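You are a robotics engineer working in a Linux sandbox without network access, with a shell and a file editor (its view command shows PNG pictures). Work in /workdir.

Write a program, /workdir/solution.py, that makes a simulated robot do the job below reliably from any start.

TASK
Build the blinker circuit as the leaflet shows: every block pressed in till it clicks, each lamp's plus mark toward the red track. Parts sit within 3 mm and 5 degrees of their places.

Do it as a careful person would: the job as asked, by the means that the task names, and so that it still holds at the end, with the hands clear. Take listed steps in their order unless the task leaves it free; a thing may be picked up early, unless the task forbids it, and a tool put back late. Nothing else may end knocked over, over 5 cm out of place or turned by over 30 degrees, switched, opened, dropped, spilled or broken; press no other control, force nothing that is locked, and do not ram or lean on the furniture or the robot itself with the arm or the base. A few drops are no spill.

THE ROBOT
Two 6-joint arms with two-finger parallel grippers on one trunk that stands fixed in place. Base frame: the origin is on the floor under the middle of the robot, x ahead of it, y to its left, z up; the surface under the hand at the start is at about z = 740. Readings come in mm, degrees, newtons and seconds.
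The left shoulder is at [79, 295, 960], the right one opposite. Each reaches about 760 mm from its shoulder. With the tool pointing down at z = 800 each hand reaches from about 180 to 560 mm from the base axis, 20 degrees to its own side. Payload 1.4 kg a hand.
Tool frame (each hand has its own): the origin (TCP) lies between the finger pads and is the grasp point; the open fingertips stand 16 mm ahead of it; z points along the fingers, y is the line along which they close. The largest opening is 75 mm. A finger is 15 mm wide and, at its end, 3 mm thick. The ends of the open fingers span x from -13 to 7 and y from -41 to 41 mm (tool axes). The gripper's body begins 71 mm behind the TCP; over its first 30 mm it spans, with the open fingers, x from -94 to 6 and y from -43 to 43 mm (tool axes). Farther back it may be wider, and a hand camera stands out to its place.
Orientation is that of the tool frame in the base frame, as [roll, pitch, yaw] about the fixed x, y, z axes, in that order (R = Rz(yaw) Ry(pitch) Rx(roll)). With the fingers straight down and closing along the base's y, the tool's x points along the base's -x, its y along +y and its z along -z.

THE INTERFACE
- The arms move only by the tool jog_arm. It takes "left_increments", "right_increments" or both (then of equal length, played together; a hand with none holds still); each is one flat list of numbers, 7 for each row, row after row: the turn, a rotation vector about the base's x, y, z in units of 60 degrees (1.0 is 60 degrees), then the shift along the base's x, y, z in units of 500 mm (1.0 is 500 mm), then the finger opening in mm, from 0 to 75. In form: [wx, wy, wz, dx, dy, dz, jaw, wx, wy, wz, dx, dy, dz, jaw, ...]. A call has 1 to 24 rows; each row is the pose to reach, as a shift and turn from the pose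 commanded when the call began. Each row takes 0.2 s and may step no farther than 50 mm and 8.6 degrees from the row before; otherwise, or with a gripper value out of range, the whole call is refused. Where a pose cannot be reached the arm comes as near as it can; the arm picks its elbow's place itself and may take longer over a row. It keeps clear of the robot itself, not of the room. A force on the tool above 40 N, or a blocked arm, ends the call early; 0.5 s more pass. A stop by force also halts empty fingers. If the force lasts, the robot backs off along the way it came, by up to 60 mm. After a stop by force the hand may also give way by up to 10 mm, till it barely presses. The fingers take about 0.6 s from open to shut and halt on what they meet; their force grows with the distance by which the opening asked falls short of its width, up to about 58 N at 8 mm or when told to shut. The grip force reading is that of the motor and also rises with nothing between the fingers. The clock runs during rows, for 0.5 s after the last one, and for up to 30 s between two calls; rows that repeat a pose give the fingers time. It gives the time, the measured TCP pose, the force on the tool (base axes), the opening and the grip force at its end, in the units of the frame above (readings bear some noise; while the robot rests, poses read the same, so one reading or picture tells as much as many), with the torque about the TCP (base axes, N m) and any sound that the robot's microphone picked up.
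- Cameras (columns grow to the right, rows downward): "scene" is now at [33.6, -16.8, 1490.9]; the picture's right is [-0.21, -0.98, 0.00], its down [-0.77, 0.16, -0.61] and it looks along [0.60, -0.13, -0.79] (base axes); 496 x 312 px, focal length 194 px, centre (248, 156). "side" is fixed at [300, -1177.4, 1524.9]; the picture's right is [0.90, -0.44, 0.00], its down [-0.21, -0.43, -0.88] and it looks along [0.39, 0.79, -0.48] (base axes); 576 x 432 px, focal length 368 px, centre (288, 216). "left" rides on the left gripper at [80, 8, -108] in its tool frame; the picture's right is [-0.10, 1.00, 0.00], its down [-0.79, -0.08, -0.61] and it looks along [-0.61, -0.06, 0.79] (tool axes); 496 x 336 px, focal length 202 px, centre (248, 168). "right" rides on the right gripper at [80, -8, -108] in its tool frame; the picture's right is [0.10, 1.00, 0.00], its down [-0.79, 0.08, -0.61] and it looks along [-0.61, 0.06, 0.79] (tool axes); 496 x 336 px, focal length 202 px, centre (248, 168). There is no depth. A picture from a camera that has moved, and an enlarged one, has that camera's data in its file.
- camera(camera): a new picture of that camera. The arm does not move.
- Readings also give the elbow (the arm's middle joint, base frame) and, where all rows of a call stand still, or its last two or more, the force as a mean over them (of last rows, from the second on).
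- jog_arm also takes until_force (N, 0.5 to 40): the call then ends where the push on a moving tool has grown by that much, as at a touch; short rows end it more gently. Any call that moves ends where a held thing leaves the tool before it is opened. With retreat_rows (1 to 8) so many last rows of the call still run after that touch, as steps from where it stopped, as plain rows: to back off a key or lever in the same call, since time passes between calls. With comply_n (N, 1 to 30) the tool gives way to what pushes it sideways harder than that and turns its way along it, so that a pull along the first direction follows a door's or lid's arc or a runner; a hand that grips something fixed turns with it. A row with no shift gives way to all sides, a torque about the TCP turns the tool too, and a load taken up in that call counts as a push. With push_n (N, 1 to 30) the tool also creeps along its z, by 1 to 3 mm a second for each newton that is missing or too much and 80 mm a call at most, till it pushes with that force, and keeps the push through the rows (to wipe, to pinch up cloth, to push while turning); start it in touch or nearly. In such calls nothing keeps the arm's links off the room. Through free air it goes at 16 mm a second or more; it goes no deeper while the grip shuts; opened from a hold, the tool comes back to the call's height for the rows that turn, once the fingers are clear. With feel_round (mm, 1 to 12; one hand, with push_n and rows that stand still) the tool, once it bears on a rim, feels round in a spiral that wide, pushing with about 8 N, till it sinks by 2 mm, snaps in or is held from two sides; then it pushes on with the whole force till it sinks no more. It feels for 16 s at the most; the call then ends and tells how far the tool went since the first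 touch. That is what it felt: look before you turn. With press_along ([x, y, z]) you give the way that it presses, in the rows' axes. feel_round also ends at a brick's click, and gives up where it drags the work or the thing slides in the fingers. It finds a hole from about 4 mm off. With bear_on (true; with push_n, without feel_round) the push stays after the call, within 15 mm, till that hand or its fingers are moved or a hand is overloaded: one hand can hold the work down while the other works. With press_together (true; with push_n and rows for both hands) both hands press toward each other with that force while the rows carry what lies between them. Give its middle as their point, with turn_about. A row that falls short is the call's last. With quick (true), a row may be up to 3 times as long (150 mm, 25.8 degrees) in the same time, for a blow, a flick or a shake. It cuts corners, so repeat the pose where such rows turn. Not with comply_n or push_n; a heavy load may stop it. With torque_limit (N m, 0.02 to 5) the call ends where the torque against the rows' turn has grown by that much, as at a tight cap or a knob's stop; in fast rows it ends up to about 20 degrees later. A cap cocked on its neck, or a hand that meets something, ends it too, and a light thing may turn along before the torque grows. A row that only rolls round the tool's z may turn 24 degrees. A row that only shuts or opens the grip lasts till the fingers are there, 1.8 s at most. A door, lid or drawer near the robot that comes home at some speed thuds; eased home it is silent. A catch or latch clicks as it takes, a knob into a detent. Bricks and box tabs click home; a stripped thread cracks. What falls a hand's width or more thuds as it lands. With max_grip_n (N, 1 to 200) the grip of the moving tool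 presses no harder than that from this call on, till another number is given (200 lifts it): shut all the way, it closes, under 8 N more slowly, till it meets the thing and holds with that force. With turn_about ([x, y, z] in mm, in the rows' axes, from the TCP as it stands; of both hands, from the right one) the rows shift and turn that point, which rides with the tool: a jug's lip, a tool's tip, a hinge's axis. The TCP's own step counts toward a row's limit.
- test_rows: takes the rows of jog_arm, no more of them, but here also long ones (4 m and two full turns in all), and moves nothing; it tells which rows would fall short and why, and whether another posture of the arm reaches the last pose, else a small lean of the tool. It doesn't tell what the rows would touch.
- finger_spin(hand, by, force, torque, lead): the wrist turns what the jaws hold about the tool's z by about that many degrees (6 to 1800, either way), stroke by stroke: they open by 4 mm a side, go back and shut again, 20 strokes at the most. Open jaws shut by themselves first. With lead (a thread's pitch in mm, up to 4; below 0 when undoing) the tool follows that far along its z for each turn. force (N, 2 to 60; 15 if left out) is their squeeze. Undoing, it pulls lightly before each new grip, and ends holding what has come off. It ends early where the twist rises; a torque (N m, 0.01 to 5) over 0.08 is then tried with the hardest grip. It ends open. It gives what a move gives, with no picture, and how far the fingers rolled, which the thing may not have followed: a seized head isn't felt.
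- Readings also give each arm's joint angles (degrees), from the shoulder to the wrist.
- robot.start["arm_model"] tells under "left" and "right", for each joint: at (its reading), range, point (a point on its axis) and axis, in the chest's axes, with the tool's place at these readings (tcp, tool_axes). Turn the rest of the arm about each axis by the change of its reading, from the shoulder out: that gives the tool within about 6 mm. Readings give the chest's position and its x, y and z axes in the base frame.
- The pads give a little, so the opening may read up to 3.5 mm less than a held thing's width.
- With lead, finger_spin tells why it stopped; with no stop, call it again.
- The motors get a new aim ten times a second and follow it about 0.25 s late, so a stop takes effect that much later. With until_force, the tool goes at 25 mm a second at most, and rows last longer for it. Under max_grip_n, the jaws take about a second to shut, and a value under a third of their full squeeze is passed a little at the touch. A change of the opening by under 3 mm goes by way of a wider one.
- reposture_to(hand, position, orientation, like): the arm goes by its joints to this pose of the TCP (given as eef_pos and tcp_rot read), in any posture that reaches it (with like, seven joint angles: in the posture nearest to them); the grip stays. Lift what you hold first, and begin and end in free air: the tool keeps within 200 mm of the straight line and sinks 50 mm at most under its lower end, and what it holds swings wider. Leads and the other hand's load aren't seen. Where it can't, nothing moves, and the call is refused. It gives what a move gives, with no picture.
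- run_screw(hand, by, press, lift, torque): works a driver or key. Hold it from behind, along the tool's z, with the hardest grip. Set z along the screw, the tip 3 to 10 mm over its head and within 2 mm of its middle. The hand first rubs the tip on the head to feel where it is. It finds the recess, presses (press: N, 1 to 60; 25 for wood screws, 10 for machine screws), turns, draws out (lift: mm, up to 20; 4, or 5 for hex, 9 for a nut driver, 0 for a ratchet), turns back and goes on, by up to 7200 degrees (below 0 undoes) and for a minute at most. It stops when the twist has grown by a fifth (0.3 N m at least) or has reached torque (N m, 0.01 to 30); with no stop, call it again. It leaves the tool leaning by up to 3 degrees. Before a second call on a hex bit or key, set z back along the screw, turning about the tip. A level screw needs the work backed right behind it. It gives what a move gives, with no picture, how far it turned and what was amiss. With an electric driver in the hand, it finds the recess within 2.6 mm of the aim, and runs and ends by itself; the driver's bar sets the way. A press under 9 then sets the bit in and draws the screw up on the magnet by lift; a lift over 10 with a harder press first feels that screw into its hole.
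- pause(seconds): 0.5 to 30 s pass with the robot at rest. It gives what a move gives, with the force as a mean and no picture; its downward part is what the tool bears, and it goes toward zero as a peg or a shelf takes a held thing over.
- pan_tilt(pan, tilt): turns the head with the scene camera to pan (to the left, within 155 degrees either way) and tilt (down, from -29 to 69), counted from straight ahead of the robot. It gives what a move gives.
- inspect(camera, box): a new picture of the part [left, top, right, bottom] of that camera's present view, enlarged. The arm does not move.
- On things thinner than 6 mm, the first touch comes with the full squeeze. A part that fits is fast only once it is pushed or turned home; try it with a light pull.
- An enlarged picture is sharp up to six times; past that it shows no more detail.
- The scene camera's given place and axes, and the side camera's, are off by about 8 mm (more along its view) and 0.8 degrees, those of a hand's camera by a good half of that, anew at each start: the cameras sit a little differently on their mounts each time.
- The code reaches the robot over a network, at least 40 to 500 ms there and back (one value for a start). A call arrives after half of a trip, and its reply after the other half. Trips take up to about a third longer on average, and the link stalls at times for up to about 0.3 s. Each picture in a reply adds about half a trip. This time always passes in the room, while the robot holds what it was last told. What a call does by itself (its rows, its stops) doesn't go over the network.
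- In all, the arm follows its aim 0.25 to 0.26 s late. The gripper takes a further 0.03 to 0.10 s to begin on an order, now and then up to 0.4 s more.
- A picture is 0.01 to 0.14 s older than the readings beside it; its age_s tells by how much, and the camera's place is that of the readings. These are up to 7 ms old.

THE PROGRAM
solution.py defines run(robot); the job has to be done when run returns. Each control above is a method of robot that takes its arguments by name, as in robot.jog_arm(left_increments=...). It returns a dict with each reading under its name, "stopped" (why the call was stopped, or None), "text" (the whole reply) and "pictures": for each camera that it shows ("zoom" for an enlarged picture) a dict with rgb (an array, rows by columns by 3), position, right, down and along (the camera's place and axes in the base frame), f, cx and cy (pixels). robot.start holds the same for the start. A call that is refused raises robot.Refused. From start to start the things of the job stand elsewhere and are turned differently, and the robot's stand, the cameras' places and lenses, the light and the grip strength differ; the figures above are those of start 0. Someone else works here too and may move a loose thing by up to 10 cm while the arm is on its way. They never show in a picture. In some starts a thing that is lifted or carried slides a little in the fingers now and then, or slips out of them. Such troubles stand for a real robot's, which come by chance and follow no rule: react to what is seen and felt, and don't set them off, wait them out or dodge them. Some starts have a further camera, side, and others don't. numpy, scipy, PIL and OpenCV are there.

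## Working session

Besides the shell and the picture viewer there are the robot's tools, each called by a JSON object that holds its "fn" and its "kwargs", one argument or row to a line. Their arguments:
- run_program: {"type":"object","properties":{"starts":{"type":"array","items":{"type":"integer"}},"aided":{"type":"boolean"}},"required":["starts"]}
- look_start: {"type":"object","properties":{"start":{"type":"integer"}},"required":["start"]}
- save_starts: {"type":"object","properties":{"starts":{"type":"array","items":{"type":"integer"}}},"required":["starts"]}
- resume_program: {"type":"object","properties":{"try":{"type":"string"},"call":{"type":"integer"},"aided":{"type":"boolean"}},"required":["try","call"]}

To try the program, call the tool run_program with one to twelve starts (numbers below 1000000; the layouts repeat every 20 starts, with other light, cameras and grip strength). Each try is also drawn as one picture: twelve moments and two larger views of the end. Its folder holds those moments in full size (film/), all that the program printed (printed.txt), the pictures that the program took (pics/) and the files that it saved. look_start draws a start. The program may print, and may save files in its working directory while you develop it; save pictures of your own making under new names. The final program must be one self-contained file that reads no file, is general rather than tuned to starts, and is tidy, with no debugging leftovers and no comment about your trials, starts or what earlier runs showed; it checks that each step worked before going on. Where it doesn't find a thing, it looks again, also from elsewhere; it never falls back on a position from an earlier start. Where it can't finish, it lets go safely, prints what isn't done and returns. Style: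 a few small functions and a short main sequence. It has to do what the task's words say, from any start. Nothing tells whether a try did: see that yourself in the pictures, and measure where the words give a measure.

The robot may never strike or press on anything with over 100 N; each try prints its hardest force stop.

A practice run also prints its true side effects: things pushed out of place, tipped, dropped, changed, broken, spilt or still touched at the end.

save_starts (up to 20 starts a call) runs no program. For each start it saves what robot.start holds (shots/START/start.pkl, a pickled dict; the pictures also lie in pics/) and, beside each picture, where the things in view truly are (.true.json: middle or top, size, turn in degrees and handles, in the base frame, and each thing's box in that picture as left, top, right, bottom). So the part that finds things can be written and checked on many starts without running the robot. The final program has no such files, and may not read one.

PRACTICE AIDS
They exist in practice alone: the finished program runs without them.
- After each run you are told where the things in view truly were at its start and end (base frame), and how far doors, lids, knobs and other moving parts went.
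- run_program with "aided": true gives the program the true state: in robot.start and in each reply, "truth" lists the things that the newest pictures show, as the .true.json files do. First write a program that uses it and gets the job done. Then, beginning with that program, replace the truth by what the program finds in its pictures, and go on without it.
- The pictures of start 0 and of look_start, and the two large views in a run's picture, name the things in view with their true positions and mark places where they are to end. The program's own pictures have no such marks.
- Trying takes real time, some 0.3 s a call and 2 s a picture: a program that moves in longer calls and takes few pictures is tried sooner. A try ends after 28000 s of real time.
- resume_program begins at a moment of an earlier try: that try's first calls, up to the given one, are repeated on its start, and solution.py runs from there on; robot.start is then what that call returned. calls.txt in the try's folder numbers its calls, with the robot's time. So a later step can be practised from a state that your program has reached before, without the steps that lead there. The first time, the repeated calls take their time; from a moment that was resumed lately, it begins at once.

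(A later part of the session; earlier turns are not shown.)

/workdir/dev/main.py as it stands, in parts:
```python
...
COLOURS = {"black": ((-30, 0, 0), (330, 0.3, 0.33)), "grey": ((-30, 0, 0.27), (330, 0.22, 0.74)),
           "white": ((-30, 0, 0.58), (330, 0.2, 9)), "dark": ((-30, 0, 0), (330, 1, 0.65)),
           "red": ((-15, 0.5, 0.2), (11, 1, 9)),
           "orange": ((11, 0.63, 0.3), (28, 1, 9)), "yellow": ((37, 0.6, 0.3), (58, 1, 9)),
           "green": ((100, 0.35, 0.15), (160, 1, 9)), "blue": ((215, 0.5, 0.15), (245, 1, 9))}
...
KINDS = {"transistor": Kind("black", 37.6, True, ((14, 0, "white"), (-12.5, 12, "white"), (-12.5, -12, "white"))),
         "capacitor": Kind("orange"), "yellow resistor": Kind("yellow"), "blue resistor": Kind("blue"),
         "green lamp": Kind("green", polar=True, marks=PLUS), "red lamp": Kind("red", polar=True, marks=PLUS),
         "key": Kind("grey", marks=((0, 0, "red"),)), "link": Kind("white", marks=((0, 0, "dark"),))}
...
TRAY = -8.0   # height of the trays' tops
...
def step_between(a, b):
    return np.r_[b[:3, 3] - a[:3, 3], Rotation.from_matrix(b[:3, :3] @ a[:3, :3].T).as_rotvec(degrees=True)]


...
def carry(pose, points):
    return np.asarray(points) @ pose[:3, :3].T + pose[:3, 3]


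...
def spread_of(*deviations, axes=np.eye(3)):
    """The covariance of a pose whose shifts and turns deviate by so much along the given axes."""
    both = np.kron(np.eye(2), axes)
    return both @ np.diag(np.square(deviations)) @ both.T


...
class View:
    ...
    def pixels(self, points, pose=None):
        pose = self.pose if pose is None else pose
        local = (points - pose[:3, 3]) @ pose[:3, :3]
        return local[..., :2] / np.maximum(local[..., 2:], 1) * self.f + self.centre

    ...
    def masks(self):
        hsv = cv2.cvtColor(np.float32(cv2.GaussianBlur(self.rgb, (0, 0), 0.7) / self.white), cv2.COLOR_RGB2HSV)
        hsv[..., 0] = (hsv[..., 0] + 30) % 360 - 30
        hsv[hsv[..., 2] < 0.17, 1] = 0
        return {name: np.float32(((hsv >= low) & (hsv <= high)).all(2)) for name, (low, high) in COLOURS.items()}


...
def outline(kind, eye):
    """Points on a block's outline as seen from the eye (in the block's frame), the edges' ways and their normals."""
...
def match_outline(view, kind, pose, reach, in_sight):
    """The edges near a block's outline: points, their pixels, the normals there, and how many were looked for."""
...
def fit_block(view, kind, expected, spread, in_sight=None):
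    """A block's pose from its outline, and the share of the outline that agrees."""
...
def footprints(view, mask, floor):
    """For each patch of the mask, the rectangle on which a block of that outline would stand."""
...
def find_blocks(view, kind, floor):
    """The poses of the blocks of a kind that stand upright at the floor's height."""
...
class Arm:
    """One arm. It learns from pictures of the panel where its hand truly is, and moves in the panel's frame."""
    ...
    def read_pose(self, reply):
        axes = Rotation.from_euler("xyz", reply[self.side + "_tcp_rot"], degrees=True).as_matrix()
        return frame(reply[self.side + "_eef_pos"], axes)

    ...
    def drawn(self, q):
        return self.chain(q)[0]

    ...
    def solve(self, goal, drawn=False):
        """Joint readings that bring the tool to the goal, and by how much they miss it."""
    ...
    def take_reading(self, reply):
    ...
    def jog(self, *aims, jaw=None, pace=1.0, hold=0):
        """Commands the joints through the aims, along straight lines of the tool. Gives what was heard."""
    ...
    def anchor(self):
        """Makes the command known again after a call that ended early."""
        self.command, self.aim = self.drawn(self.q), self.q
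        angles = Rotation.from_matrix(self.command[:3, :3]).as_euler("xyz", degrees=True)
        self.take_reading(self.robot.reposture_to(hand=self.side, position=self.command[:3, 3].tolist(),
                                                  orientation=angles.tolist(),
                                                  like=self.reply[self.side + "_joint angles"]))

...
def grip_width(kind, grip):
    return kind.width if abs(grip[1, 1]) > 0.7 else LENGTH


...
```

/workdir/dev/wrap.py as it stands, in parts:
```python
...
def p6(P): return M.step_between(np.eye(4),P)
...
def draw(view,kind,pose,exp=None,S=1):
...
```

```bash
cd /workdir; for r in 019_start21 019_start22; do echo == $r; grep -E "PLAN|post|TROUBLE|look|picked|lined|survey" runs/$r/trace.txt | cut -c1-170 | grep -v "^ *File"; done
```

```text
== 019_start21
 18    26 survey [('transistor', [70.1, 235.2, -1.5]), ('capacitor', [-90.3, 235.4, 89.0]), ('yellow resistor', [-90.1, 301.3, 89.4]), ('blue resistor', [-9.6, 301.2, 0.3
 36    52 survey [('transistor', [-90.3, -300.5, 90.2]), ('capacitor', [69.2, -300.5, 91.8]), ('yellow resistor', [-10.4, -233.6, 1.5]), ('blue resistor', [69.4, -234.5, 
 37    55 PLAN transistor left grip 0 to [-50.  95.   0.] (True,)
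 40    58  look True [-0.31 -0.03  0.    0.    0.    1.67]
 46    68  picked 37.3 [ 0.03  0.    0.23 -0.   -0.11  0.  ]
 65    99  lined 16 [  0.49  -0.4  -12.3    0.77  -0.75   0.12] h 16.5
 70   106    post True thought [-0.49  0.4 ] held err [-0.18  0.1   0.17  0.01  0.1   0.04]
 74   112 PLAN transistor right grip 0 to [ -50. -135.    0.] (True,)
 78   119  look True [ 0.35 -0.19  0.    0.    0.   -0.16]
 84   129  picked 37.0 [-0.15  0.   -1.36 -0.    0.06 -0.  ]
 95   147  lined 8 [  0.33   0.31 -12.3    0.14   0.23   0.09] h 15.2
100   154    post True thought [-0.33 -0.31] held err [ 0.16  0.02  0.01 -0.08 -0.11  0.01]
104   160 PLAN capacitor right grip 0 to [-20. -88.  90.] (True,)
107   164  look True [ 0.86  1.12  0.    0.    0.   -2.27]
112   172  picked 18.1 [ 0.74  0.    1.22 -0.   -0.07 -0.  ]
133   208  lined 18 [  0.15   0.1  -12.3   -0.43  -0.59   0.3 ] h 16.7
141   220  lined 4 [ -0.39   0.11 -12.3   -0.14  -0.11   0.14] h 18.0
146   227    post False thought [-0.15 -0.1 ] held err [-0.05 -0.72  0.53 -0.02  0.34  0.37]
146   227    post True thought [ 0.39 -0.11] held err [ 0.06 -0.39  0.29 -0.19 -0.06 -0.09]
150   233 PLAN capacitor left grip 180 to [-20.  48.  90.] (True,)
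154   240  look True [ 0.72 -0.01  0.    0.    0.    0.93]
160   249  picked 18.3 [-0.44  0.   -0.46  0.   -0.14  0.  ]
173   270  lined 10 [  0.    -0.31 -12.31   0.55  -0.81  -0.27] h 18.1
178   277    post True thought [-0.    0.31] held err [ 0.33  0.05  0.07  0.26 -0.37 -0.01]
182   284 PLAN yellow resistor left grip 180 to [  8.  95. 180.] (True,)
185   286  look True [ 0.47 -0.44  0.    0.    0.    0.76]
191   296  picked 18.1 [-0.82  0.   -0.34  0.    0.   -0.  ]
202   315  lined 8 [  0.06   0.41 -12.3    0.63  -0.55   0.32] h 18.5
216   338  lined 10 [  0.02   0.1  -12.3    0.05  -0.02   0.1 ] h 17.8
221   345    post False thought [-0.06 -0.41] held err [ 0.18  0.34  0.    0.31 -0.55  0.44]
221   345    post True thought [-0.02 -0.1 ] held err [-0.48  0.25  0.51  0.1   0.19 -0.05]
225   351 PLAN yellow resistor right grip 0 to [   8. -135.    0.] (True,)
229   356  look True [ 0.78 -1.29  0.    0.    0.   -1.63]
235   366  picked 18.1 [-0.04  0.   -0.99 -0.    0.08  0.  ]
244   379  lined 6 [  0.28   0.36 -12.3   -0.51   0.06   0.29] h 15.7
254   395  lined 6 [  0.32   0.1  -12.3   -0.09   0.23  -0.12] h 17.8
259   402    post False thought [-0.28 -0.36] held err [-1.1   0.11  0.93  0.16  0.16  0.68]
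259   402    post True thought [-0.32 -0.1 ] held err [-0.23 -0.04  0.46  0.02 -0.15  0.08]
263   408 PLAN blue resistor right grip 180 to [ 40. -50. 180.] (True,)
266   412  look True [ 0.9  -1.83  0.    0.    0.   -0.16]
272   421  picked 18.4 [-0.07  0.    0.77  0.   -0.11  0.  ]
289   451  lined 14 [ -0.06  -0.3  -12.3   -0.27   0.06   0.23] h 18.5
303   474  lined 10 [  0.43  -0.33 -12.3   -0.35  -0.25  -0.01] h 15.8
308   481    post False thought [0.06 0.3 ] held err [-1.02  0.14  0.67  0.75  0.1   0.29]
308   481    post True thought [-0.43  0.33] held err [-0.47  0.03  0.29  0.25  0.13  0.07]
312   487 PLAN blue resistor left grip 0 to [40. 10.  0.] (True,)
316   493  look True [-0.29  0.22  0.    0.    0.   -0.09]
322   502  picked 18.0 [ 1.05  0.   -0.07 -0.    0.21  0.  ]
329   513  lined 4 [ -0.34  -0.06 -12.3    0.59  -0.48  -0.2 ] h 17.2
334   520    post True thought [0.34 0.06] held err [-0.25  0.13  0.22 -0.17  0.04  0.11]
338   526 PLAN green lamp left grip 180 to [-92. 138.  90.] (False,)
341   530  look True [ 0.36 -1.1   0.    0.    0.   -0.08]
347   540  picked 18.0 [0.55 0.   1.02 0.   0.05 0.  ]
356   553  lined 6 [ -0.05  -0.03 -12.3    0.59  -0.21  -0.22] h 14.9
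361   559    post True thought [0.05 0.03] held err [ 0.62 -0.37 -0.7  -0.09  0.18 -0.01]
365   565 PLAN green lamp right grip 0 to [  58. -135.    0.] (True,)
369   573  look True [-0.09  0.5   0.    0.    0.   -0.38]
375   582  picked 18.1 [ 1.68  0.    1.13 -0.    0.21  0.  ]
390   607  lined 12 [  0.31  -0.18 -12.3    0.28   0.43   0.23] h 18.0
408   637  lined 14 [ -0.09  -0.14 -12.3   -0.7   -0.01  -0.02] h 15.0
418   654  lined 6 [ -0.14   0.45 -12.3   -0.34  -0.07   0.02] h 17.9
423   661    post False thought [-0.31  0.18] held err [-1.39  0.29  0.96  0.98  0.43  0.56]
423   661    post False thought [0.09 0.14] held err [-0.53  0.22  0.5   0.66 -0.02  0.21]
423   661    post True thought [ 0.14 -0.45] held err [-0.33  0.12  0.36  0.07 -0.08  0.08]
427   667 PLAN red lamp right grip 90 to [-92. 138. -90.] (False,)
430   671  look True [0.03 2.78 0.   0.   0.   0.21]
436   681  picked 37.0 [-1.01  0.   -0.82  0.   -0.01 -0.  ]
459   721  lined 20 [ -0.02   0.11 -12.3   -0.75  -1.08   0.36] h 19.0
464   727    post True thought [ 0.02 -0.11] held err [ 0.34  0.07 -0.12  0.14 -0.16  0.16]
468   734 PLAN red lamp left grip 0 to [58. 95.  0.] (True,)
472   741  look True [-0.03 -0.32  0.    0.    0.    0.58]
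478   750  picked 18.2 [-0.86  0.   -1.71  0.   -0.26 -0.  ]
493   776  lined 12 [ -0.43   0.37 -12.3    0.28  -0.37   0.19] h 19.0
498   783    post True thought [ 0.43 -0.37] held err [ 0.13  0.23  0.13  0.1  -0.    0.06]
502   790 PLAN key right grip 0 to [-92. 138.  90.] (False,)
506   797  look False None
506   797 TROUBLE in pick : the block isn't where it was
== 019_start22
 18    29 survey [('transistor', [70.3, 234.9, -1.2]), ('capacitor', [-90.1, 235.3, 89.6]), ('yellow resistor', [-90.3, 301.5, 89.6]), ('blue resistor', [-9.6, 301.5, 0.1
 36    60 survey [('transistor', [-90.4, -300.5, 89.5]), ('capacitor', [68.8, -300.4, 88.7]), ('yellow resistor', [-10.2, -233.3, 2.7]), ('blue resistor', [69.4, -233.9, 
 37    64 PLAN transistor left grip 0 to [-50.  95.   0.] (True,)
 40    66  look True [-0.38  0.31  0.    0.    0.    1.15]
 45    76  picked 37.2 [ 2.19  0.   -0.41  0.    0.16  0.  ]
 58    99  lined 10 [  0.05   0.35 -12.3    0.78  -0.76  -0.05] h 17.7
 63   107    post True thought [-0.05 -0.35] held err [-0.07  0.11  0.19 -0.16 -0.02  0.25]
 67   114 PLAN transistor right grip 0 to [ -50. -135.    0.] (True,)
 71   120  look True [ 0.34 -0.25  0.    0.    0.    1.03]
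 77   131  picked 37.2 [-1.26  0.   -1.74  0.    0.01  0.  ]
 88   152  lined 8 [ -0.21  -0.29 -12.3   -0.34   0.04  -0.22] h 14.6
 93   160    post True thought [0.21 0.29] held err [ 1.    0.14 -0.49  0.08 -0.49 -0.35]
 97   167 PLAN capacitor right grip 0 to [-20. -88.  90.] (True,)
100   171  look True [0.78 0.4  0.   0.   0.   1.76]
106   182  picked 18.0 [ 0.54  0.   -0.18 -0.   -0.08 -0.  ]
115   198  lined 6 [ -0.08  -0.03 -12.31  -0.35  -0.1    0.17] h 16.5
120   206    post True thought [0.08 0.03] held err [-0.08  0.05 -0.04  0.3  -0.18 -0.35]
124   213 PLAN capacitor left grip 180 to [-20.  48.  90.] (True,)
128   220  look True [0.3  0.21 0.   0.   0.   0.22]
134   232  picked 17.9 [-0.76  0.   -0.26  0.    0.03 -0.  ]
141   243  lined 4 [ -0.07   0.19 -12.3    0.91  -0.26  -0.51] h 17.8
151   261  lined 6 [  0.22   0.11 -12.3    0.46  -0.1   -0.12] h 17.2
156   269    post False thought [ 0.07 -0.19] held err [-0.05  0.9   0.56  0.12  0.27 -0.24]
156   269    post True thought [-0.22 -0.11] held err [ 0.1   0.3   0.25 -0.04 -0.18  0.13]
160   276 PLAN yellow resistor left grip 0 to [ 8. 95.  0.] (True,)
164   280  look False None
164   280 TROUBLE in pick : the block isn't where it was
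```

```bash
cd /workdir; cat dev/t2.py; cat > dev/t6.py <<'E'
import sys,pickle; sys.path.insert(0,'/workdir/dev')
from main import *
import wrap
np.set_printoptions(precision=2,suppress=True,linewidth=200)
ims=[]
for a in sys.argv[1:]:
    d,i=a.split(':')
    v=[v for v in pickle.load(open('runs/'+d+'/views.pkl','rb')) if v[0]=='find' and v[1]==int(i)][0]
    view,kind=v[2],KINDS[v[3]]; m=view.masks()
    print(v[3],view.white,[ (np.round(a,1),np.round(b,1),round(c)) for a,b,c in footprints(view,m[kind.colour],v[4])],[wrap.p6(p) for p in find_blocks(view,kind,v[4])])
    ims.append(np.hstack([view.rgb[...,::-1].astype(np.uint8),cv2.cvtColor(np.uint8(m[kind.colour]*255),cv2.COLOR_GRAY2BGR)]))
w=max(i.shape[1] for i in ims)
cv2.imwrite('pics/m.png',np.vstack([np.pad(i,((0,0),(0,w-i.shape[1]),(0,0))) for i in ims]))
E
python3 dev/t6.py 019_start21:506 019_start22:164
```

```text
import sys,pickle; sys.path.insert(0,'/workdir/dev')
from main import *
import wrap
V=[v for v in pickle.load(open(sys.argv[1]+'/views.pkl','rb')) if v[0]=='find'][:2]; ims=[]
for _,i,view,_,floor in V:
    masks=view.masks(); im=np.zeros(view.rgb.shape,np.uint8)
    for n,c in dict(black=(90,0,90),grey=(120,120,120),white=(255,255,255),red=(0,0,255),orange=(0,128,255),yellow=(0,255,255),green=(0,200,0),blue=(255,0,0)).items(): im[masks[n]>0]=c
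    ims.append(im)
    for name,kind in KINDS.items():
        for (x,y),sides,ang in footprints(view,masks[kind.colour],floor):
            o=[upright(x, y, floor, ang + 90 * k) @ frame(((LENGTH - sides[k % 2]) / 2, 0, 0)) for k in range(4)]
            print(i,name,np.round([x,y,*sides,ang],1),[round(marks_seen(view,masks,kind,p),2) for p in o],[round(fit_block(view,kind,p,spread_of(4,4,1,.3,.3,8))[1],2) for p in o])
cv2.imwrite('pics/m.png',np.hstack(ims))
key [209.46 204.71 196.91] [(array([ -89.5, -228.4]), array([23.7, 19.1]), 90), (array([-163.8, -214.3]), array([ 15. , 122.1]), 0)] []
yellow resistor [205.24 199.59 186.76] [] []
```

View /workdir/pics/m.png

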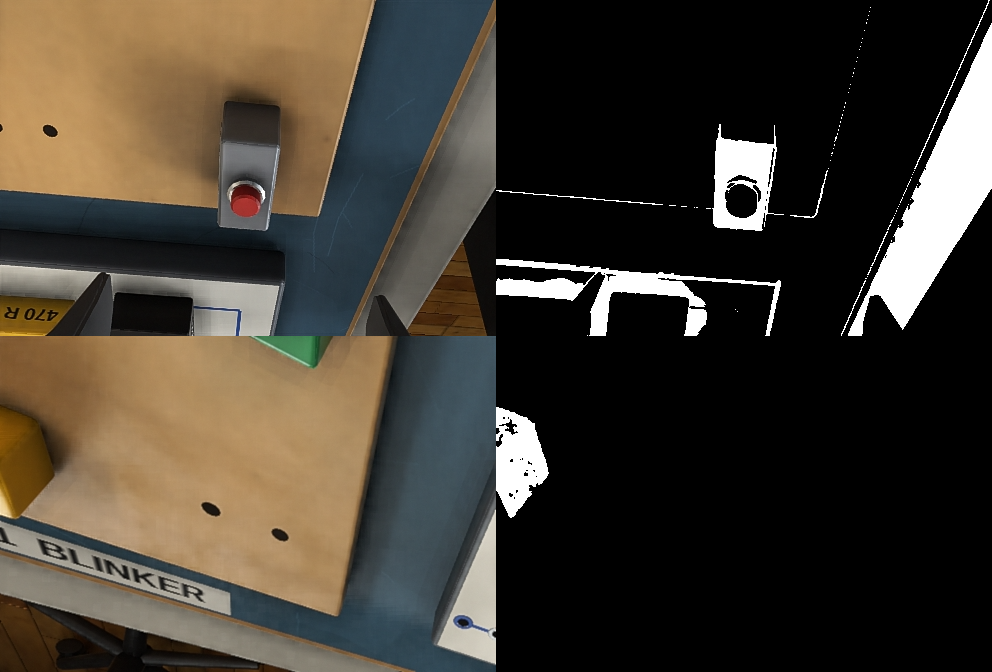

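```bash
cd /workdir; tail -22 runs/019_start22/trace.txt | head -9| cut -c1-170; python3 - <<'E'
import pickle,numpy as np
log=pickle.load(open('runs/019_start22/log.pkl','rb'))
for n,k,r in log[159:165]:
    print(n,r.get('t'),len(k.get('left_increments',[]))//7,r.get('left_eef_pos'),r.get('left_tcp_rot'),r.get('left_joint angles'),k.get('box'),{a:(np.round(b['position'],1),b.get('age_s')) for a,b in r['pictures'].items()})
print(log[163][2]['text']); print(log[163][2].keys())
E
```

```text
156   269    post False thought [ 0.07 -0.19] held err [-0.05  0.9   0.56  0.12  0.27 -0.24]
156   269    post True thought [-0.22 -0.11] held err [ 0.1   0.3   0.25 -0.04 -0.18  0.13]
160   276  put True
160   276 PLAN yellow resistor left grip 0 to [ 8. 95.  0.] (True,)
161   279 !! ['left hand out of reach, approached as far as the arm can: row 7 (row 7: joint 6 at its end (1 is at the shoulder); short by 3.0 mm and 2.0 degrees)']
163   280  sight l True 174 [ 0.25  0.44 -0.01 -0.03 -0.08  0.12] [205. 200. 187.]
164   280  look False None
164   280 TROUBLE in pick : the block isn't where it was
164   280 Traceback (most recent call last):
jog_arm 275.3 3 [405.3, 36.0, 816.6] [-178.0, 22.6, 91.2] [34.4, 37.9, 0.0, 91.4, 38.7, 70.5, -52.7] None {}
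jog_arm 276.4 1 [409.2, 34.2, 854.8] [-178.9, 23.2, 90.9] [34.3, 34.8, 0.0, 87.4, 44.8, 70.5, -52.8] None {}
jog_arm 279.1 24 [386.1, 104.2, 853.8] [179.9, 24.7, 38.7] [26.9, 33.8, 0.0, 89.3, 67.6, 67.6, -116.4] None {}
jog_arm 280.2 1 [386.2, 104.6, 854.0] [179.7, 24.5, 38.0] [26.9, 33.7, 0.0, 89.4, 67.6, 67.8, -117.1] None {}
camera None 0 None None None None {'left': (array([482.7, 171.4, 919.3]), 0.08)}
inspect None 0 None None None [0, 0, 198, 134] {'zoom': (array([482.6, 171.4, 919.3]), 0.074)}
taken
dict_keys(['stopped', 'text', 'taken', 'truth', 'pictures'])
```

```bash
cd /workdir; python3 - <<'E'
import pickle,numpy as np
np.set_printoptions(precision=2,suppress=True,linewidth=200)
log=pickle.load(open('runs/019_start22/log.pkl','rb'))
print([k for k in log[161][2].keys()]); print(log[161][2]['text'][:400])
for d in ('019_start21','019_start22'):
    A,S=pickle.load(open(f'runs/{d}/att.pkl','rb'))
    first=np.array([s[5]-s[2] for s in S if s[3].all()]); print(d,'first',first.mean(0),first.std(0))
    for j in (3,4,5):
        e=np.array([(s[5]-s[2])[j] for s in S if s[3][j] and not s[3].all()]); print(j,len(e),e.mean().round(2),e.std().round(2))
    o=np.array([(s[5]-s[4])*~s[3] for s in S if not s[3].all()]); print('others moved',o.mean(0),o.std(0))
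A,S=pickle.load(open(f'runs/019_start21/att.pkl','rb'))
for s in S[:34]: print(s[0],s[1][0],s[3].astype(int),'cmd-before',(s[2]-s[4])[3:],'err',(s[5]-s[2])[3:],'others',((s[5]-s[4])*~s[3]))
E
```

```text
['stopped', 'text', 't', 'left_eef_pos', 'left_tcp_rot', 'left_contact_force', 'left_wrist_torque', 'left_finger_gap', 'left_finger_force', 'left_joint angles', 'left_elbow', 'left hand out of reach, approached as far as the arm can', 'right_eef_pos', 'right_tcp_rot', 'right_contact_force', 'right_wrist_torque', 'right_finger_gap', 'right_finger_force', 'right_joint angles', 'right_elbow', "left joints allow a turn about the tool's z of", 'chest position', 'chest axes', 'head pan, tilt', 'truth', 'pictures']
t: 279.1
left_eef_pos: [386.1, 104.2, 853.8]
left_tcp_rot: [179.9, 24.7, 38.7]
left_contact_force: [5.1, -3.4, 0.2]
left_wrist_torque: [-0.06, 0.02, 0.06]
left_finger_gap: 74.9
left_finger_force: 0.0
left_joint angles: [26.9, 33.8, 0.0, 89.3, 67.6, 67.6, -116.4]
left_elbow: [210.8, 226.2, 1177.9]
left hand out of reach, approached as far as the arm can: row 7 (row 7: joint 6 at its end (1 is at th
019_start21 first [-0.09  0.04  0.06  0.16  0.07 -0.02] [0.12 0.17 0.21 0.19 0.11 0.19]
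3 61 0.08 0.21
4 42 -0.02 0.16
5 0 nan nan
others moved [-0.02 -0.01 -0.    0.    0.    0.01] [0.05 0.06 0.09 0.01 0.02 0.03]
019_start22 first [-0.18  0.11  0.04  0.19  0.02 -0.06] [0.12 0.15 0.26 0.25 0.19 0.21]
3 11 0.06 0.08
4 11 -0.12 0.13
5 0 nan nan
others moved [-0.06  0.08 -0.08  0.    0.   -0.  ] [0.1  0.07 0.08 0.01 0.01 0.07]
50 l [1 1 1 1 1 1] cmd-before [-6.85  0.75  1.99] err [ 0.17 -0.08 -0.42] others [-0.  0.  0. -0.  0.  0.]
52 l [0 0 0 1 1 0] cmd-before [-0.2  -1.14  0.37] err [ 0.1   0.   -0.38] others [-0.03  0.03 -0.02 -0.   -0.   -0.01]
54 l [0 0 0 1 0 0] cmd-before [-0.2 -0.   0. ] err [-0.16 -0.02 -0.02] others [ 0.02 -0.04  0.   -0.   -0.02 -0.02]
56 l [0 0 0 1 0 0] cmd-before [ 0.25 -0.03  0.  ] err [0.4  0.02 0.01] others [ 0.02 -0.04 -0.03  0.   -0.01  0.01]
58 l [0 0 0 1 0 0] cmd-before [-0.6   0.    0.01] err [-0.07  0.05 -0.01] others [-0.01 -0.04 -0.04 -0.    0.05  0.  ]
60 l [0 0 0 1 0 0] cmd-before [ 0.23 -0.02 -0.  ] err [ 0.39  0.   -0.04] others [-0.01 -0.03 -0.01  0.   -0.01 -0.05]
62 l [0 0 0 1 0 0] cmd-before [-0.52 -0.01  0.01] err [0.12 0.08 0.03] others [-0.02 -0.07 -0.05 -0.    0.07  0.04]
64 l [0 0 0 1 0 0] cmd-before [-0.01 -0.01 -0.  ] err [ 0.33  0.05 -0.01] others [ 0.01 -0.02 -0.    0.    0.03 -0.01]
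88 r [1 1 1 1 1 1] cmd-before [-7.62  1.17  0.64] err [0.34 0.2  0.11] others [ 0.  0.  0. -0.  0.  0.]
90 r [0 0 0 1 0 0] cmd-before [-0.66 -0.07  0.03] err [-0.13  0.11 -0.01] others [-0.06  0.01  0.01 -0.    0.04  0.03]
92 r [0 0 0 1 0 0] cmd-before [ 0.2  -0.07  0.02] err [ 0.25  0.07 -0.01] others [-0.02  0.01 -0.05  0.    0.    0.01]
94 r [0 0 0 1 0 0] cmd-before [-0.42 -0.04  0.02] err [0.21 0.06 0.  ] others [-0.03  0.04 -0.06 -0.    0.02  0.02]
116 r [1 1 1 1 1 1] cmd-before [-6.86 -0.52  1.95] err [0.2  0.21 0.08] others [-0.  0.  0. -0. -0.  0.]
118 r [0 0 0 1 1 0] cmd-before [-0.09 -0.8   0.16] err [ 0.26 -0.1  -0.11] others [-0.02 -0.09  0.14  0.   -0.    0.05]
120 r [0 0 0 1 1 0] cmd-before [-0.38  0.18 -0.02] err [0.08 0.24 0.04] others [ 0.05 -0.1   0.16 -0.    0.    0.02]
122 r [0 0 0 1 1 0] cmd-before [-0.18 -0.26  0.03] err [ 0.17  0.05 -0.01] others [ 0.02 -0.11  0.13 -0.   -0.    0.02]
124 r [0 0 0 1 1 0] cmd-before [-0.27  0.04 -0.02] err [0.28 0.12 0.06] others [-0.05 -0.1   0.14  0.    0.    0.04]
126 r [0 0 0 1 0 0] cmd-before [-0.47 -0.15  0.02] err [0.27 0.21 0.06] others [ 0.04 -0.1   0.19 -0.    0.06  0.07]
128 r [0 0 0 1 0 0] cmd-before [-0.39 -0.09  0.  ] err [-0.24  0.16  0.05] others [ 0.03 -0.1   0.19 -0.    0.07  0.06]
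130 r [0 0 0 1 0 0] cmd-before [ 0.41 -0.1  -0.01] err [ 0.14  0.11 -0.01] others [-0.07 -0.09  0.12  0.    0.01 -0.01]
132 r [0 0 0 1 0 0] cmd-before [-0.27 -0.15  0.02] err [0.05 0.25 0.06] others [ 0.02 -0.07  0.12 -0.    0.1   0.08]
138 r [1 1 1 1 1 1] cmd-before [-1.85 -0.01 -0.14] err [-0.06  0.12  0.13] others [ 0. -0.  0. -0.  0. -0.]
140 r [0 0 0 0 1 0] cmd-before [ 0.05 -0.39  0.07] err [-0.12  0.13 -0.07] others [-0.03 -0.05  0.12 -0.07 -0.    0.  ]
164 l [1 1 1 1 1 1] cmd-before [-5.94 -0.45 -0.16] err [0.51 0.22 0.02] others [ 0.  0.  0. -0. -0. -0.]
166 l [0 0 0 1 1 0] cmd-before [-0.23 -1.1   0.26] err [ 0.28  0.16 -0.27] others [-0.15 -0.07  0.14  0.   -0.   -0.  ]
168 l [0 0 0 1 1 0] cmd-before [-0.47 -0.27  0.05] err [-0.04 -0.02 -0.07] others [ 0.   -0.11  0.21 -0.   -0.   -0.02]
170 l [0 0 0 1 1 0] cmd-before [ 0.07  0.16 -0.05] err [ 0.18 -0.12  0.03] others [ 0.05 -0.09  0.19  0.    0.   -0.02]
172 l [0 0 0 1 1 0] cmd-before [-0.34  0.24 -0.04] err [0.08 0.07 0.03] others [ 0.09 -0.1   0.17 -0.    0.   -0.01]
195 l [1 1 1 1 1 1] cmd-before [-6.11  1.28  0.62] err [ 0.18  0.04 -0.38] others [ 0.  0.  0. -0.  0.  0.]
197 l [0 0 0 0 1 0] cmd-before [ 0.05 -0.89  0.3 ] err [-0.04  0.25 -0.31] others [-0.05 -0.1   0.04  0.01 -0.   -0.01]
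199 l [0 0 0 0 1 0] cmd-before [ 0.04 -0.41  0.1 ] err [-0.04 -0.1  -0.15] others [-0.09 -0.06 -0.   -0.   -0.   -0.06]
201 l [0 0 0 0 1 0] cmd-before [ 0.02  0.13 -0.05] err [-0.02 -0.06  0.06] others [-0.01 -0.08  0.02 -0.    0.    0.01]
207 l [1 1 1 1 1 1] cmd-before [-1.71  0.25  0.2 ] err [ 0.07  0.09 -0.12] others [ 0.  0.  0. -0.  0.  0.]
209 l [0 0 0 1 1 0] cmd-before [-0.22 -0.27  0.1 ] err [ 0.25  0.1  -0.13] others [-0.07 -0.05 -0.01  0.   -0.   -0.03]<stdin>:9: RuntimeWarning: Mean of empty slice.
numpy/_core/_methods.py:144: RuntimeWarning: invalid value encountered in scalar divide
  ret = ret.dtype.type(ret / rcount)
numpy/_core/_methods.py:222: RuntimeWarning: Degrees of freedom <= 0 for slice
  ret = _var(a, axis=axis, dtype=dtype, out=out, ddof=ddof,
numpy/_core/_methods.py:180: RuntimeWarning: invalid value encountered in divide
  arrmean = um.true_divide(arrmean, div, out=arrmean,
numpy/_core/_methods.py:214: RuntimeWarning: invalid value encountered in scalar divide
  ret = ret.dtype.type(ret / rcount)
```

```bash
cd /workdir; cat > dev/t7.py <<'E'
import sys,pickle; sys.path.insert(0,'/workdir/dev')
from main import *
import main as M, wrap
from scipy.optimize import least_squares
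np.set_printoptions(precision=2,suppress=True,linewidth=200)
ims=[]
for d in sys.argv[1:]:
  for _,i,view,name,goal,tool,snap in [v for v in pickle.load(open('runs/'+d+'/views.pkl','rb')) if v[0]=='seat']:
    kind=KINDS[name]; held=inv(tool)@goal
    def ins(points):
        x, y, _ = carry(held, points).T
        return (x > 8) | (np.abs(y) < grip_width(kind, held) / 2 - 2.5)
    pose,share=fit_block(view,kind,goal,spread_of(2,2,2,1,1,1),ins)
    eye=carry(inv(goal),view.pose[:3,3]); 
    pts,px,nr,c=match_outline(view,kind,pose,0.8,ins)
    found=px; out=[]
    # signed outward offsets per edge at the known pose
    P,Wy,N=outline(kind,eye); idx=[np.argmin(norm(P-p,axis=1)) for p in pts]
    sgn=((view.pixels(carry(goal,pts+N[idx]))-view.pixels(carry(goal,pts)))*nr).sum(1)
    off=((px-view.pixels(carry(goal,pts)))*nr).sum(1)/sgn
    lab=[]
    for p,w in zip(pts,Wy[idx]):
        a=int(np.abs(w).argmax()); near=0 if abs(eye[0])>abs(eye[1]) else 1; lat=1-near; s=np.sign(eye[near])
        side='+' if p[lat]*s*(1 if near==0 else -1)>0 else '-'
        lab.append(('nb' if p[2]<5 else 'ft') if a==lat else ('v'+side if a==2 else 't'+side))
    lab=np.array(lab)
    print(i,name[:6].ljust(6),snap,round(share,2),step_between(np.eye(4),inv(goal)@pose)*np.array([np.sign(eye[0])]*2+[1]+[np.sign(eye[0])]*2+[1]),{l:round(float(np.median(off[lab==l])),2) for l in ('nb','ft','v+','v-','t+','t-') if (lab==l).any()})
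    ims.append(wrap.draw(view,kind,pose)[:,110:390])
ims+=[ims[0]*0]*(-len(ims)%6)
cv2.imwrite('pics/m.png',np.vstack([np.hstack(ims[k:k+6]) for k in range(0,len(ims),6)]))
E
python3 dev/t7.py 019_start21 019_start22
```

```text
70 transi True 0.94 [ 0.02  0.01  0.04  0.37 -0.09 -0.13] {'nb': -0.05, 'ft': 0.06, 'v+': -0.05, 'v-': 0.08, 't+': -0.18, 't-': 0.16}
100 transi True 0.86 [-0.39 -0.03 -0.11  0.09  0.26 -0.17] {'nb': -0.11, 'ft': 0.1, 'v+': -0.13, 'v-': 0.04, 't+': -0.08, 't-': -0.03}
146 capaci True 0.75 [-0.46  0.18 -0.27  0.4   0.38 -0.53] {'nb': -0.01, 'ft': 0.02, 'v+': -0.03, 'v-': -0.07, 't+': 0.27, 't-': 0.08}
178 capaci True 0.8 [-0.24 -0.19 -0.11 -0.24 -0.17 -0.42] {'nb': -0.15, 'ft': 0.01, 'v+': -0.33, 't+': -0.21, 't-': 0.26}
221 yellow True 0.66 [-1.06 -0.24 -0.35  0.24 -0.56  0.62] {'nb': -0.62, 'ft': 0.11, 'v+': -0.3, 't+': -0.26, 't-': 0.13}
259 yellow True 0.56 [-0.91 -0.23  0.07 -0.46 -0.72  0.2 ] {'nb': -0.86, 'ft': 0.32, 'v+': -0.13, 'v-': 0.04, 't+': 0.03, 't-': 0.05}
308 blue r True 0.88 [ 0.36  0.05  0.29  0.22  0.35 -0.03] {'nb': 0.1, 'ft': 0.15, 'v+': 0.03, 'v-': 0.03, 't+': 0.03, 't-': 0.05}
334 blue r True 0.93 [ 0.47 -0.03  0.38  0.49 -0.41 -0.47] {'nb': -0.06, 'ft': 0.08, 'v+': -0.06, 't+': -0.23, 't-': 0.13}
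361 green  False 0.87 [ 0.5  -0.45 -0.03  0.99 -0.55 -0.5 ] {'nb': 0.23, 'ft': -0.4, 'v+': -0.65, 't+': -0.87, 't-': 0.57}
423 green  True 0.54 [ 2.73  0.43  2.06  0.72  1.08 -0.01] {'nb': 0.78, 'ft': 0.73, 'v+': 0.32, 'v-': 0.1, 't+': 0.11, 't-': 0.17}
464 red la False 0.75 [ 0.19 -0.09  0.08 -1.2   0.06  0.03] {'nb': -0.17, 'ft': 0.07, 'v+': 0.59, 'v-': -0.04}
498 red la True 0.5 [ 0.84 -0.04 -0.06  0.69  0.04  0.28] {'nb': 0.58, 'ft': -0.18, 'v+': -0.01, 't+': -0.18, 't-': 0.02}
63 transi True 0.9 [-0.08 -0.07  0.08  0.26 -0.05  0.09] {'nb': -0.15, 'ft': 0.16, 'v+': -0.09, 'v-': 0.09, 't+': -0.31, 't-': 0.03}
93 transi True 0.85 [-1.02 -0.17 -0.62 -0.25 -0.19 -0.22] {'nb': -0.24, 'ft': -0.19, 'v+': -0.33, 'v-': -0.08, 't+': -0.21, 't-': -0.12}
120 capaci True 0.64 [-0.62 -0.2  -0.35 -0.19  0.64  0.14] {'nb': 0.02, 'ft': 0.03, 'v+': -0.18, 'v-': 0.04, 't+': -0.02, 't-': 0.18}
156 capaci True 0.69 [-0.5   0.14 -0.29  0.72  0.81 -0.43] {'nb': 0.08, 'ft': 0.04, 'v+': -0.17, 'v-': -0.0, 't+': 0.14, 't-': 0.24}
```

View /workdir/pics/m.png

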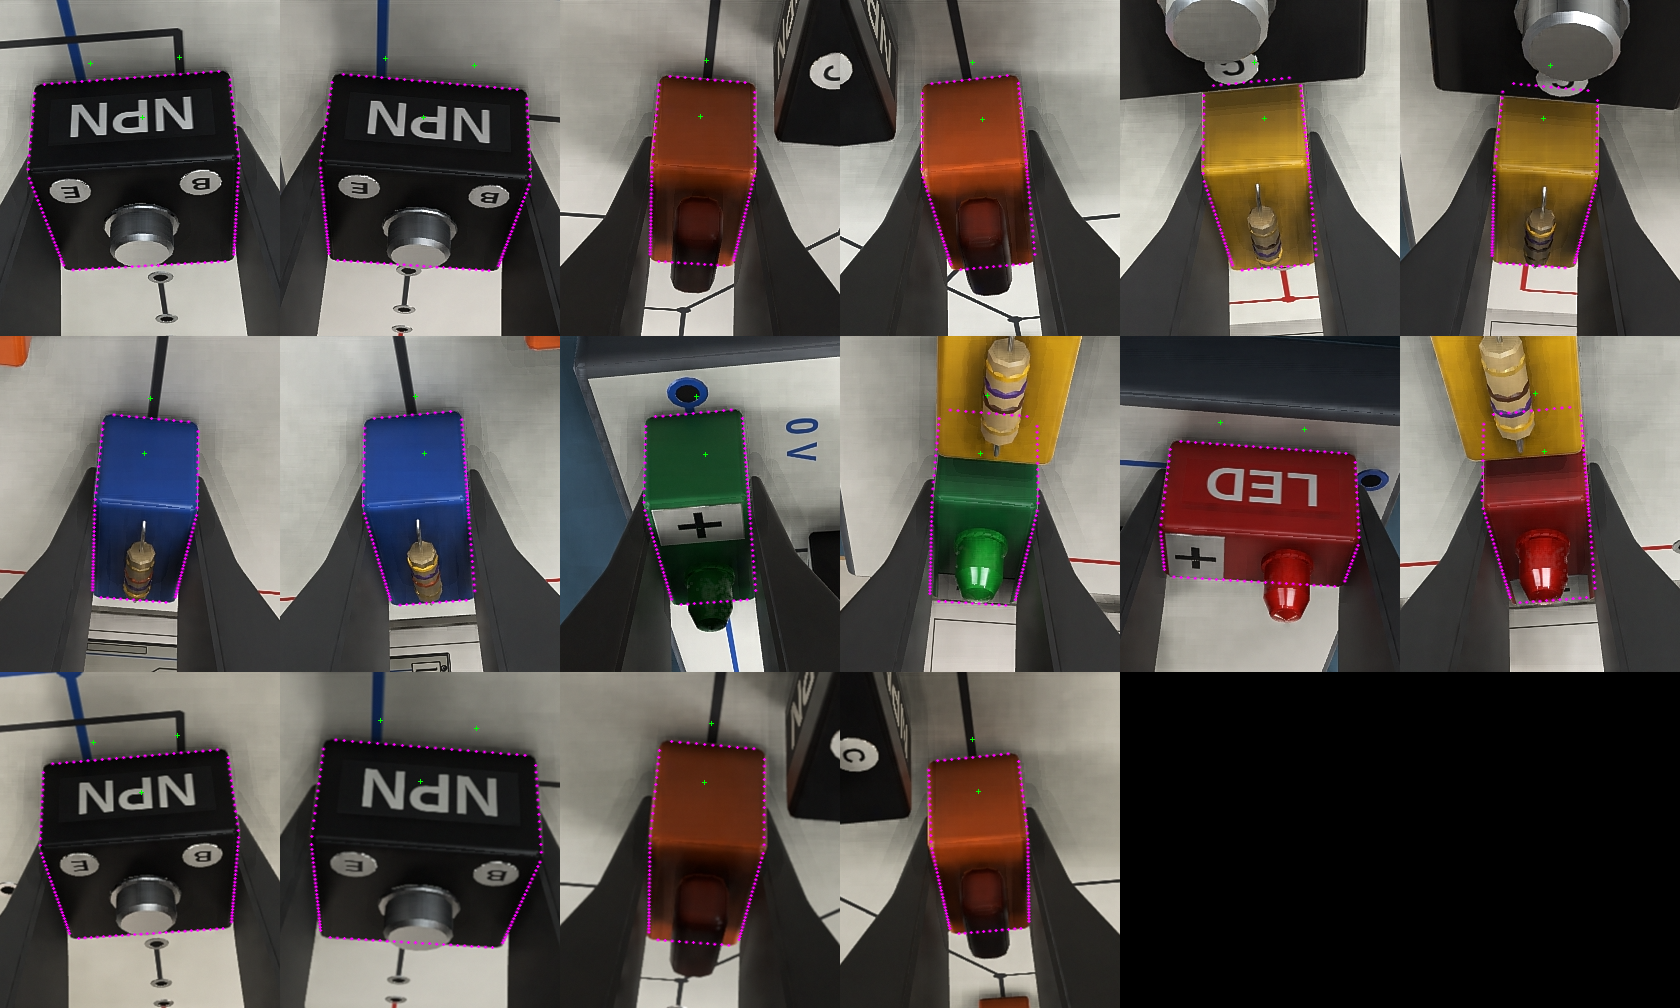

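```bash
cd /workdir; python3 - <<'E'
import pickle,numpy as np,sys
sys.path.insert(0,'dev'); from main import *
np.set_printoptions(precision=2,suppress=True,linewidth=200)
log=pickle.load(open('runs/019_start21/log.pkl','rb'))
class R: start=log[0][2]
a=Arm(R,'right'); D=[]
for n,k,r in log[1:]:
    if 'right_increments' in k:
        a.q=q=np.array(r['right_joint angles'])[a.joints]; D.append(np.r_[step_between(a.drawn(q),a.read_pose(r)),a.solve(a.read_pose(r),drawn=True)[0]-q])
D=np.array(D); print(D.mean(0),D.std(0)); print(a.limits)
print(log[100][2]['pictures']['zoom']['right'],log[100][2]['pictures']['zoom']['position'])
A,S=pickle.load(open(f'runs/019_start21/att.pkl','rb'))
for j in (3,4):
    e=np.array([(t[4]-s[2])[j] for s,t in zip(S,S[1:]) if s[3][j] and not t[3].all() and not s[3].all()]); print(j,e.mean(),e.std(),np.sort(e))
print([ (t[4]-s[4]).round(2) for s,t in zip(S[12:18],S[13:19])])
E
cat > dev/t8.py <<'E'
import sys,pickle,glob; sys.path.insert(0,'/workdir/dev')
from main import *
import main as M, wrap
np.set_printoptions(precision=1,suppress=True,linewidth=200)
TR={'transistor':[(70,235),(-90,-301)],'capacitor':[(-90,235),(70,-301)],'yellow resistor':[(-10,-235),(-90,301)],'blue resistor':[(-10,301),(70,-235)],'red lamp':[(-10,-301)],'green lamp':[(-10,235)],'key':[(-90,-235)],'link':[(70,301)]}
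V=[(d,v) for d in sorted(glob.glob('runs/*/views.pkl')) for v in pickle.load(open(d,'rb')) if v[0]=='find']
def test(name):
    kind=KINDS[name]; out=[]
    for d,(_,i,view,_,floor) in V:
        if floor!=TRAY: continue
        for p in TR[name]:
            u=view.pixels(np.array([[p[0]+a,p[1]+b,z] for a in(-20,20) for b in(-20,20) for z in (-8,14)]))
            if (u>0).all() and (u<view.rgb.shape[1::-1]).all():
                e=[round(float(norm(P[:2,3]-p)),1) for P in find_blocks(view,kind,TRAY) if abs(P[1,3])>180]
                out.append(e or f'{d[5:-10]}:{i}')
    print(name,out)
if __name__=='__main__':
    test('key'); test('link')
    for g in (((-30,0,0.17),(330,0.3,0.74)),((-30,0,0.2),(330,0.33,0.78))):
        M.COLOURS['grey']=g; test('key')
E
python3 dev/t8.py
```

```text
[ 0.06  0.26  0.06 -0.01 -0.03 -0.    0.04  0.02 -0.04  0.01  0.02  0.03] [0.31 0.25 0.26 0.04 0.05 0.05 0.04 0.06 0.11 0.08 0.05 0.04]
[[-148.  173.]
 [ -88.  118.]
 [   2.  175.]
 [ -88.   88.]
 [   2.  178.]
 [-118.  118.]]
[-0.11  0.99 -0.06] [ 256.2 -157.7  863.4]
3 0.07749372334055886 0.24673911556222558 [-0.42 -0.3  -0.29 -0.28 -0.28 -0.26 -0.21 -0.2  -0.19 -0.19 -0.19 -0.19 -0.16 -0.16 -0.09 -0.08 -0.08 -0.03  0.02  0.03  0.05  0.08  0.09  0.1   0.12  0.12  0.12  0.18  0.19  0.21  0.22  0.23  0.24
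  0.25  0.25  0.26  0.29  0.3   0.31  0.32  0.35  0.35  0.39  0.39  0.39  0.43  0.49  0.54]
4 -0.040389984840520775 0.15279612444288887 [-0.31 -0.29 -0.26 -0.25 -0.25 -0.24 -0.17 -0.16 -0.16 -0.15 -0.14 -0.13 -0.11 -0.07 -0.06 -0.02 -0.02 -0.02  0.    0.02  0.03  0.03  0.04  0.05  0.06  0.08  0.09  0.1   0.16  0.16  0.17  0.22  0.27]
[array([-0.31,  1.46,  3.27, -6.53, -0.38,  1.99]), array([-0.05, -0.01, -0.03,  0.26, -0.95,  0.02]), array([ 0.06,  0.03, -0.02, -0.18,  0.35,  0.01]), array([ 0.02,  0.01, -0.01,  0.09, -0.28, -0.02]), array([-0.09, -0.  , -0.05,  0.13,  0.12, -0.02]), array([ 0.01, -0.  , -0.  , -0.08,  0.  ,  0.01])]
key [[1.5], [1.5], [1.8], [0.8], '019_start21:78', '019_start21:506', [1.8]]
link [[0.2], [1.2], [0.6], [0.1], [0.7]]
key [[1.1], [1.2], [1.0], [0.7], '019_start21:78', [2.2], [1.0]]
key [[0.9], [1.2], [1.0], [0.7], '019_start21:78', [3.9], [0.9]]
```

```bash
cd /workdir; cat > solution.py <<'E'
import sys,pickle; sys.path.insert(0,'/workdir/dev')
from main import *
np.set_printoptions(precision=2,suppress=True,linewidth=200)
def run(robot):
    class R: start=pickle.load(open('/workdir/runs/009_start8/log.pkl','rb'))[0][2]
    a=Arm(R,'left'); a.robot=robot; a.jaw=0
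    r=robot.jog_arm(left_increments=[0,0,0,0,0,30/500,0]+[0,0,0,0,0,60/500,0]*3+[0,0,0,0,0,90/500,0]+[0,0,0,0,0,120/500,0]*3); a.take_reading(r)
    a.anchor(); q0=a.q.copy(); rng=np.random.default_rng(0)
    s=np.array([0,0,0,1,1,0.])
    for hi,lo,n in ((1.6,0.5,22),(1.6,0.6,12),(2.2,0.6,22),(1.2,0.5,14),(2.2,1.2,12)):
        U=[];V=[]
        for i in range(10):
            q=a.q*(1-s)+s*(q0+rng.uniform(-.4,.4,6)); b=a.q
            a.jog(*[q+s*A*(-1)**k for k,A in enumerate(np.linspace(hi,lo,n))],q,hold=1); U.append(a.q-q)
        print(hi,lo,n,'u',np.mean(U,0),'sd',np.std(U,0),np.array(U)[:,3])
E
```

```text
(no output)
```

{"fn": "resume_program", "kwargs": {
  "try": "009_start8",
  "call": 135
}}

```text
start 8: the program ran to its end; ended at 360 s after 52 calls; force stops 0; side effects: bl r3 is still touched; picture: runs/020_start8/film.png
truly, at the start (base frame, mm): transistor block middle [496.0, 215.0, 774.0], turned -90.0 degrees; transistor block middle [336.0, -321.0, 774.0], turned 0.0 degrees; capacitor block middle [336.0, 215.0, 776.0], turned -90.0 degrees; capacitor block middle [496.0, -321.0, 776.0], turned -90.0 degrees; yellow resistor block middle [416.0, -255.0, 773.0], turned -90.0 degrees; yellow resistor block middle [336.0, 281.0, 773.0], turned 0.0 degrees; blue resistor block middle [416.0, 281.0, 773.0], turned -90.0 degrees; blue resistor block middle [496.0, -255.0, 773.0], turned 0.0 degrees; red lamp block middle [416.0, -321.0, 776.0], turned -90.0 degrees; green lamp block middle [416.0, 215.0, 776.0], turned 0.0 degrees; key block middle [336.0, -255.0, 774.0], turned -90.0 degrees; bridge block middle [496.0, 281.0, 770.0], turned -90.0 degrees; knurled nut middle [519.0, -445.0, 757.0], turned 180.0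 degrees; socket panel middle [426.0, -20.0, 762.0], turned -90.0 degrees; blue work board middle [416.0, -20.0, 753.0], turned -90.0 degrees; red banana plug middle [520.0, 360.0, 746.0], turned 94.0 degrees
truly, at the end (base frame, mm): transistor block middle [496.0, 215.0, 774.0], turned -90.0 degrees; transistor block middle [336.0, -321.0, 774.0], turned 0.0 degrees; capacitor block middle [336.0, 215.0, 776.0], turned -90.0 degrees; capacitor block middle [496.0, -321.0, 776.0], turned -90.0 degrees; yellow resistor block middle [416.0, -255.0, 773.0], turned -90.0 degrees; yellow resistor block middle [336.0, 281.0, 773.0], turned 0.0 degrees; blue resistor block middle [428.0, 78.0, 836.0], turned -90.0 degrees; blue resistor block middle [496.0, -255.0, 773.0], turned 0.0 degrees; red lamp block middle [416.0, -321.0, 776.0], turned -90.0 degrees; green lamp block middle [416.0, 215.0, 776.0], turned 0.0 degrees; key block middle [336.0, -255.0, 774.0], turned -90.0 degrees; bridge block middle [496.0, 281.0, 770.0], turned -90.0 degrees; socket panel middle [426.0, -20.0, 762.0], turned -90.0 degrees; blue work board middle [416.0, -20.0, 753.0], turned -90.0 degrees; knurled nut middle [519.0, -445.0, 757.0], turned 180.0 degrees; blinker leaflet middle [711.0, -84.0, 873.0], turned -97.0 degrees
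1.6 0.5 22 u [ 0.02  0.   -0.01  0.2   0.03  0.  ] sd [0.07 0.03 0.02 0.11 0.11 0.05] [ 0.17 -0.05  0.25  0.18  0.18  0.4   0.29  0.19  0.2   0.18]
1.6 0.6 12 u [ 0.01 -0.   -0.    0.23  0.02  0.01] sd [0.04 0.01 0.01 0.1  0.13 0.03] [0.33 0.32 0.07 0.3  0.04 0.2  0.21 0.24 0.35 0.25]
2.2 0.6 22 u [-0.    0.    0.    0.12 -0.04 -0.  ] sd [0.05 0.01 0.01 0.11 0.06 0.04] [ 0.04  0.05  0.06  0.11  0.04  0.2  -0.04  0.35  0.12  0.24]
1.2 0.5 14 u [-0.   -0.    0.01  0.14  0.    0.  ] sd [0.06 0.01 0.02 0.17 0.18 0.06] [ 0.37  0.33  0.14  0.26  0.35 -0.02  0.07  0.08  0.02 -0.16]
2.2 1.2 12 u [ 0.   -0.   -0.    0.12 -0.04 -0.  ] sd [0.05 0.01 0.01 0.1  0.07 0.04] [ 0.02  0.2   0.15 -0.06 -0.02  0.09  0.1   0.27  0.23  0.21]
```

```bash
cd /workdir; cat runs/020_start8/printed.txt
```

```text
1.6 0.5 22 u [ 0.02  0.   -0.01  0.2   0.03  0.  ] sd [0.07 0.03 0.02 0.11 0.11 0.05] [ 0.17 -0.05  0.25  0.18  0.18  0.4   0.29  0.19  0.2   0.18]
1.6 0.6 12 u [ 0.01 -0.   -0.    0.23  0.02  0.01] sd [0.04 0.01 0.01 0.1  0.13 0.03] [0.33 0.32 0.07 0.3  0.04 0.2  0.21 0.24 0.35 0.25]
2.2 0.6 22 u [-0.    0.    0.    0.12 -0.04 -0.  ] sd [0.05 0.01 0.01 0.11 0.06 0.04] [ 0.04  0.05  0.06  0.11  0.04  0.2  -0.04  0.35  0.12  0.24]
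1.2 0.5 14 u [-0.   -0.    0.01  0.14  0.    0.  ] sd [0.06 0.01 0.02 0.17 0.18 0.06] [ 0.37  0.33  0.14  0.26  0.35 -0.02  0.07  0.08  0.02 -0.16]
2.2 1.2 12 u [ 0.   -0.   -0.    0.12 -0.04 -0.  ] sd [0.05 0.01 0.01 0.1  0.07 0.04] [ 0.02  0.2   0.15 -0.06 -0.02  0.09  0.1   0.27  0.23  0.21]
```

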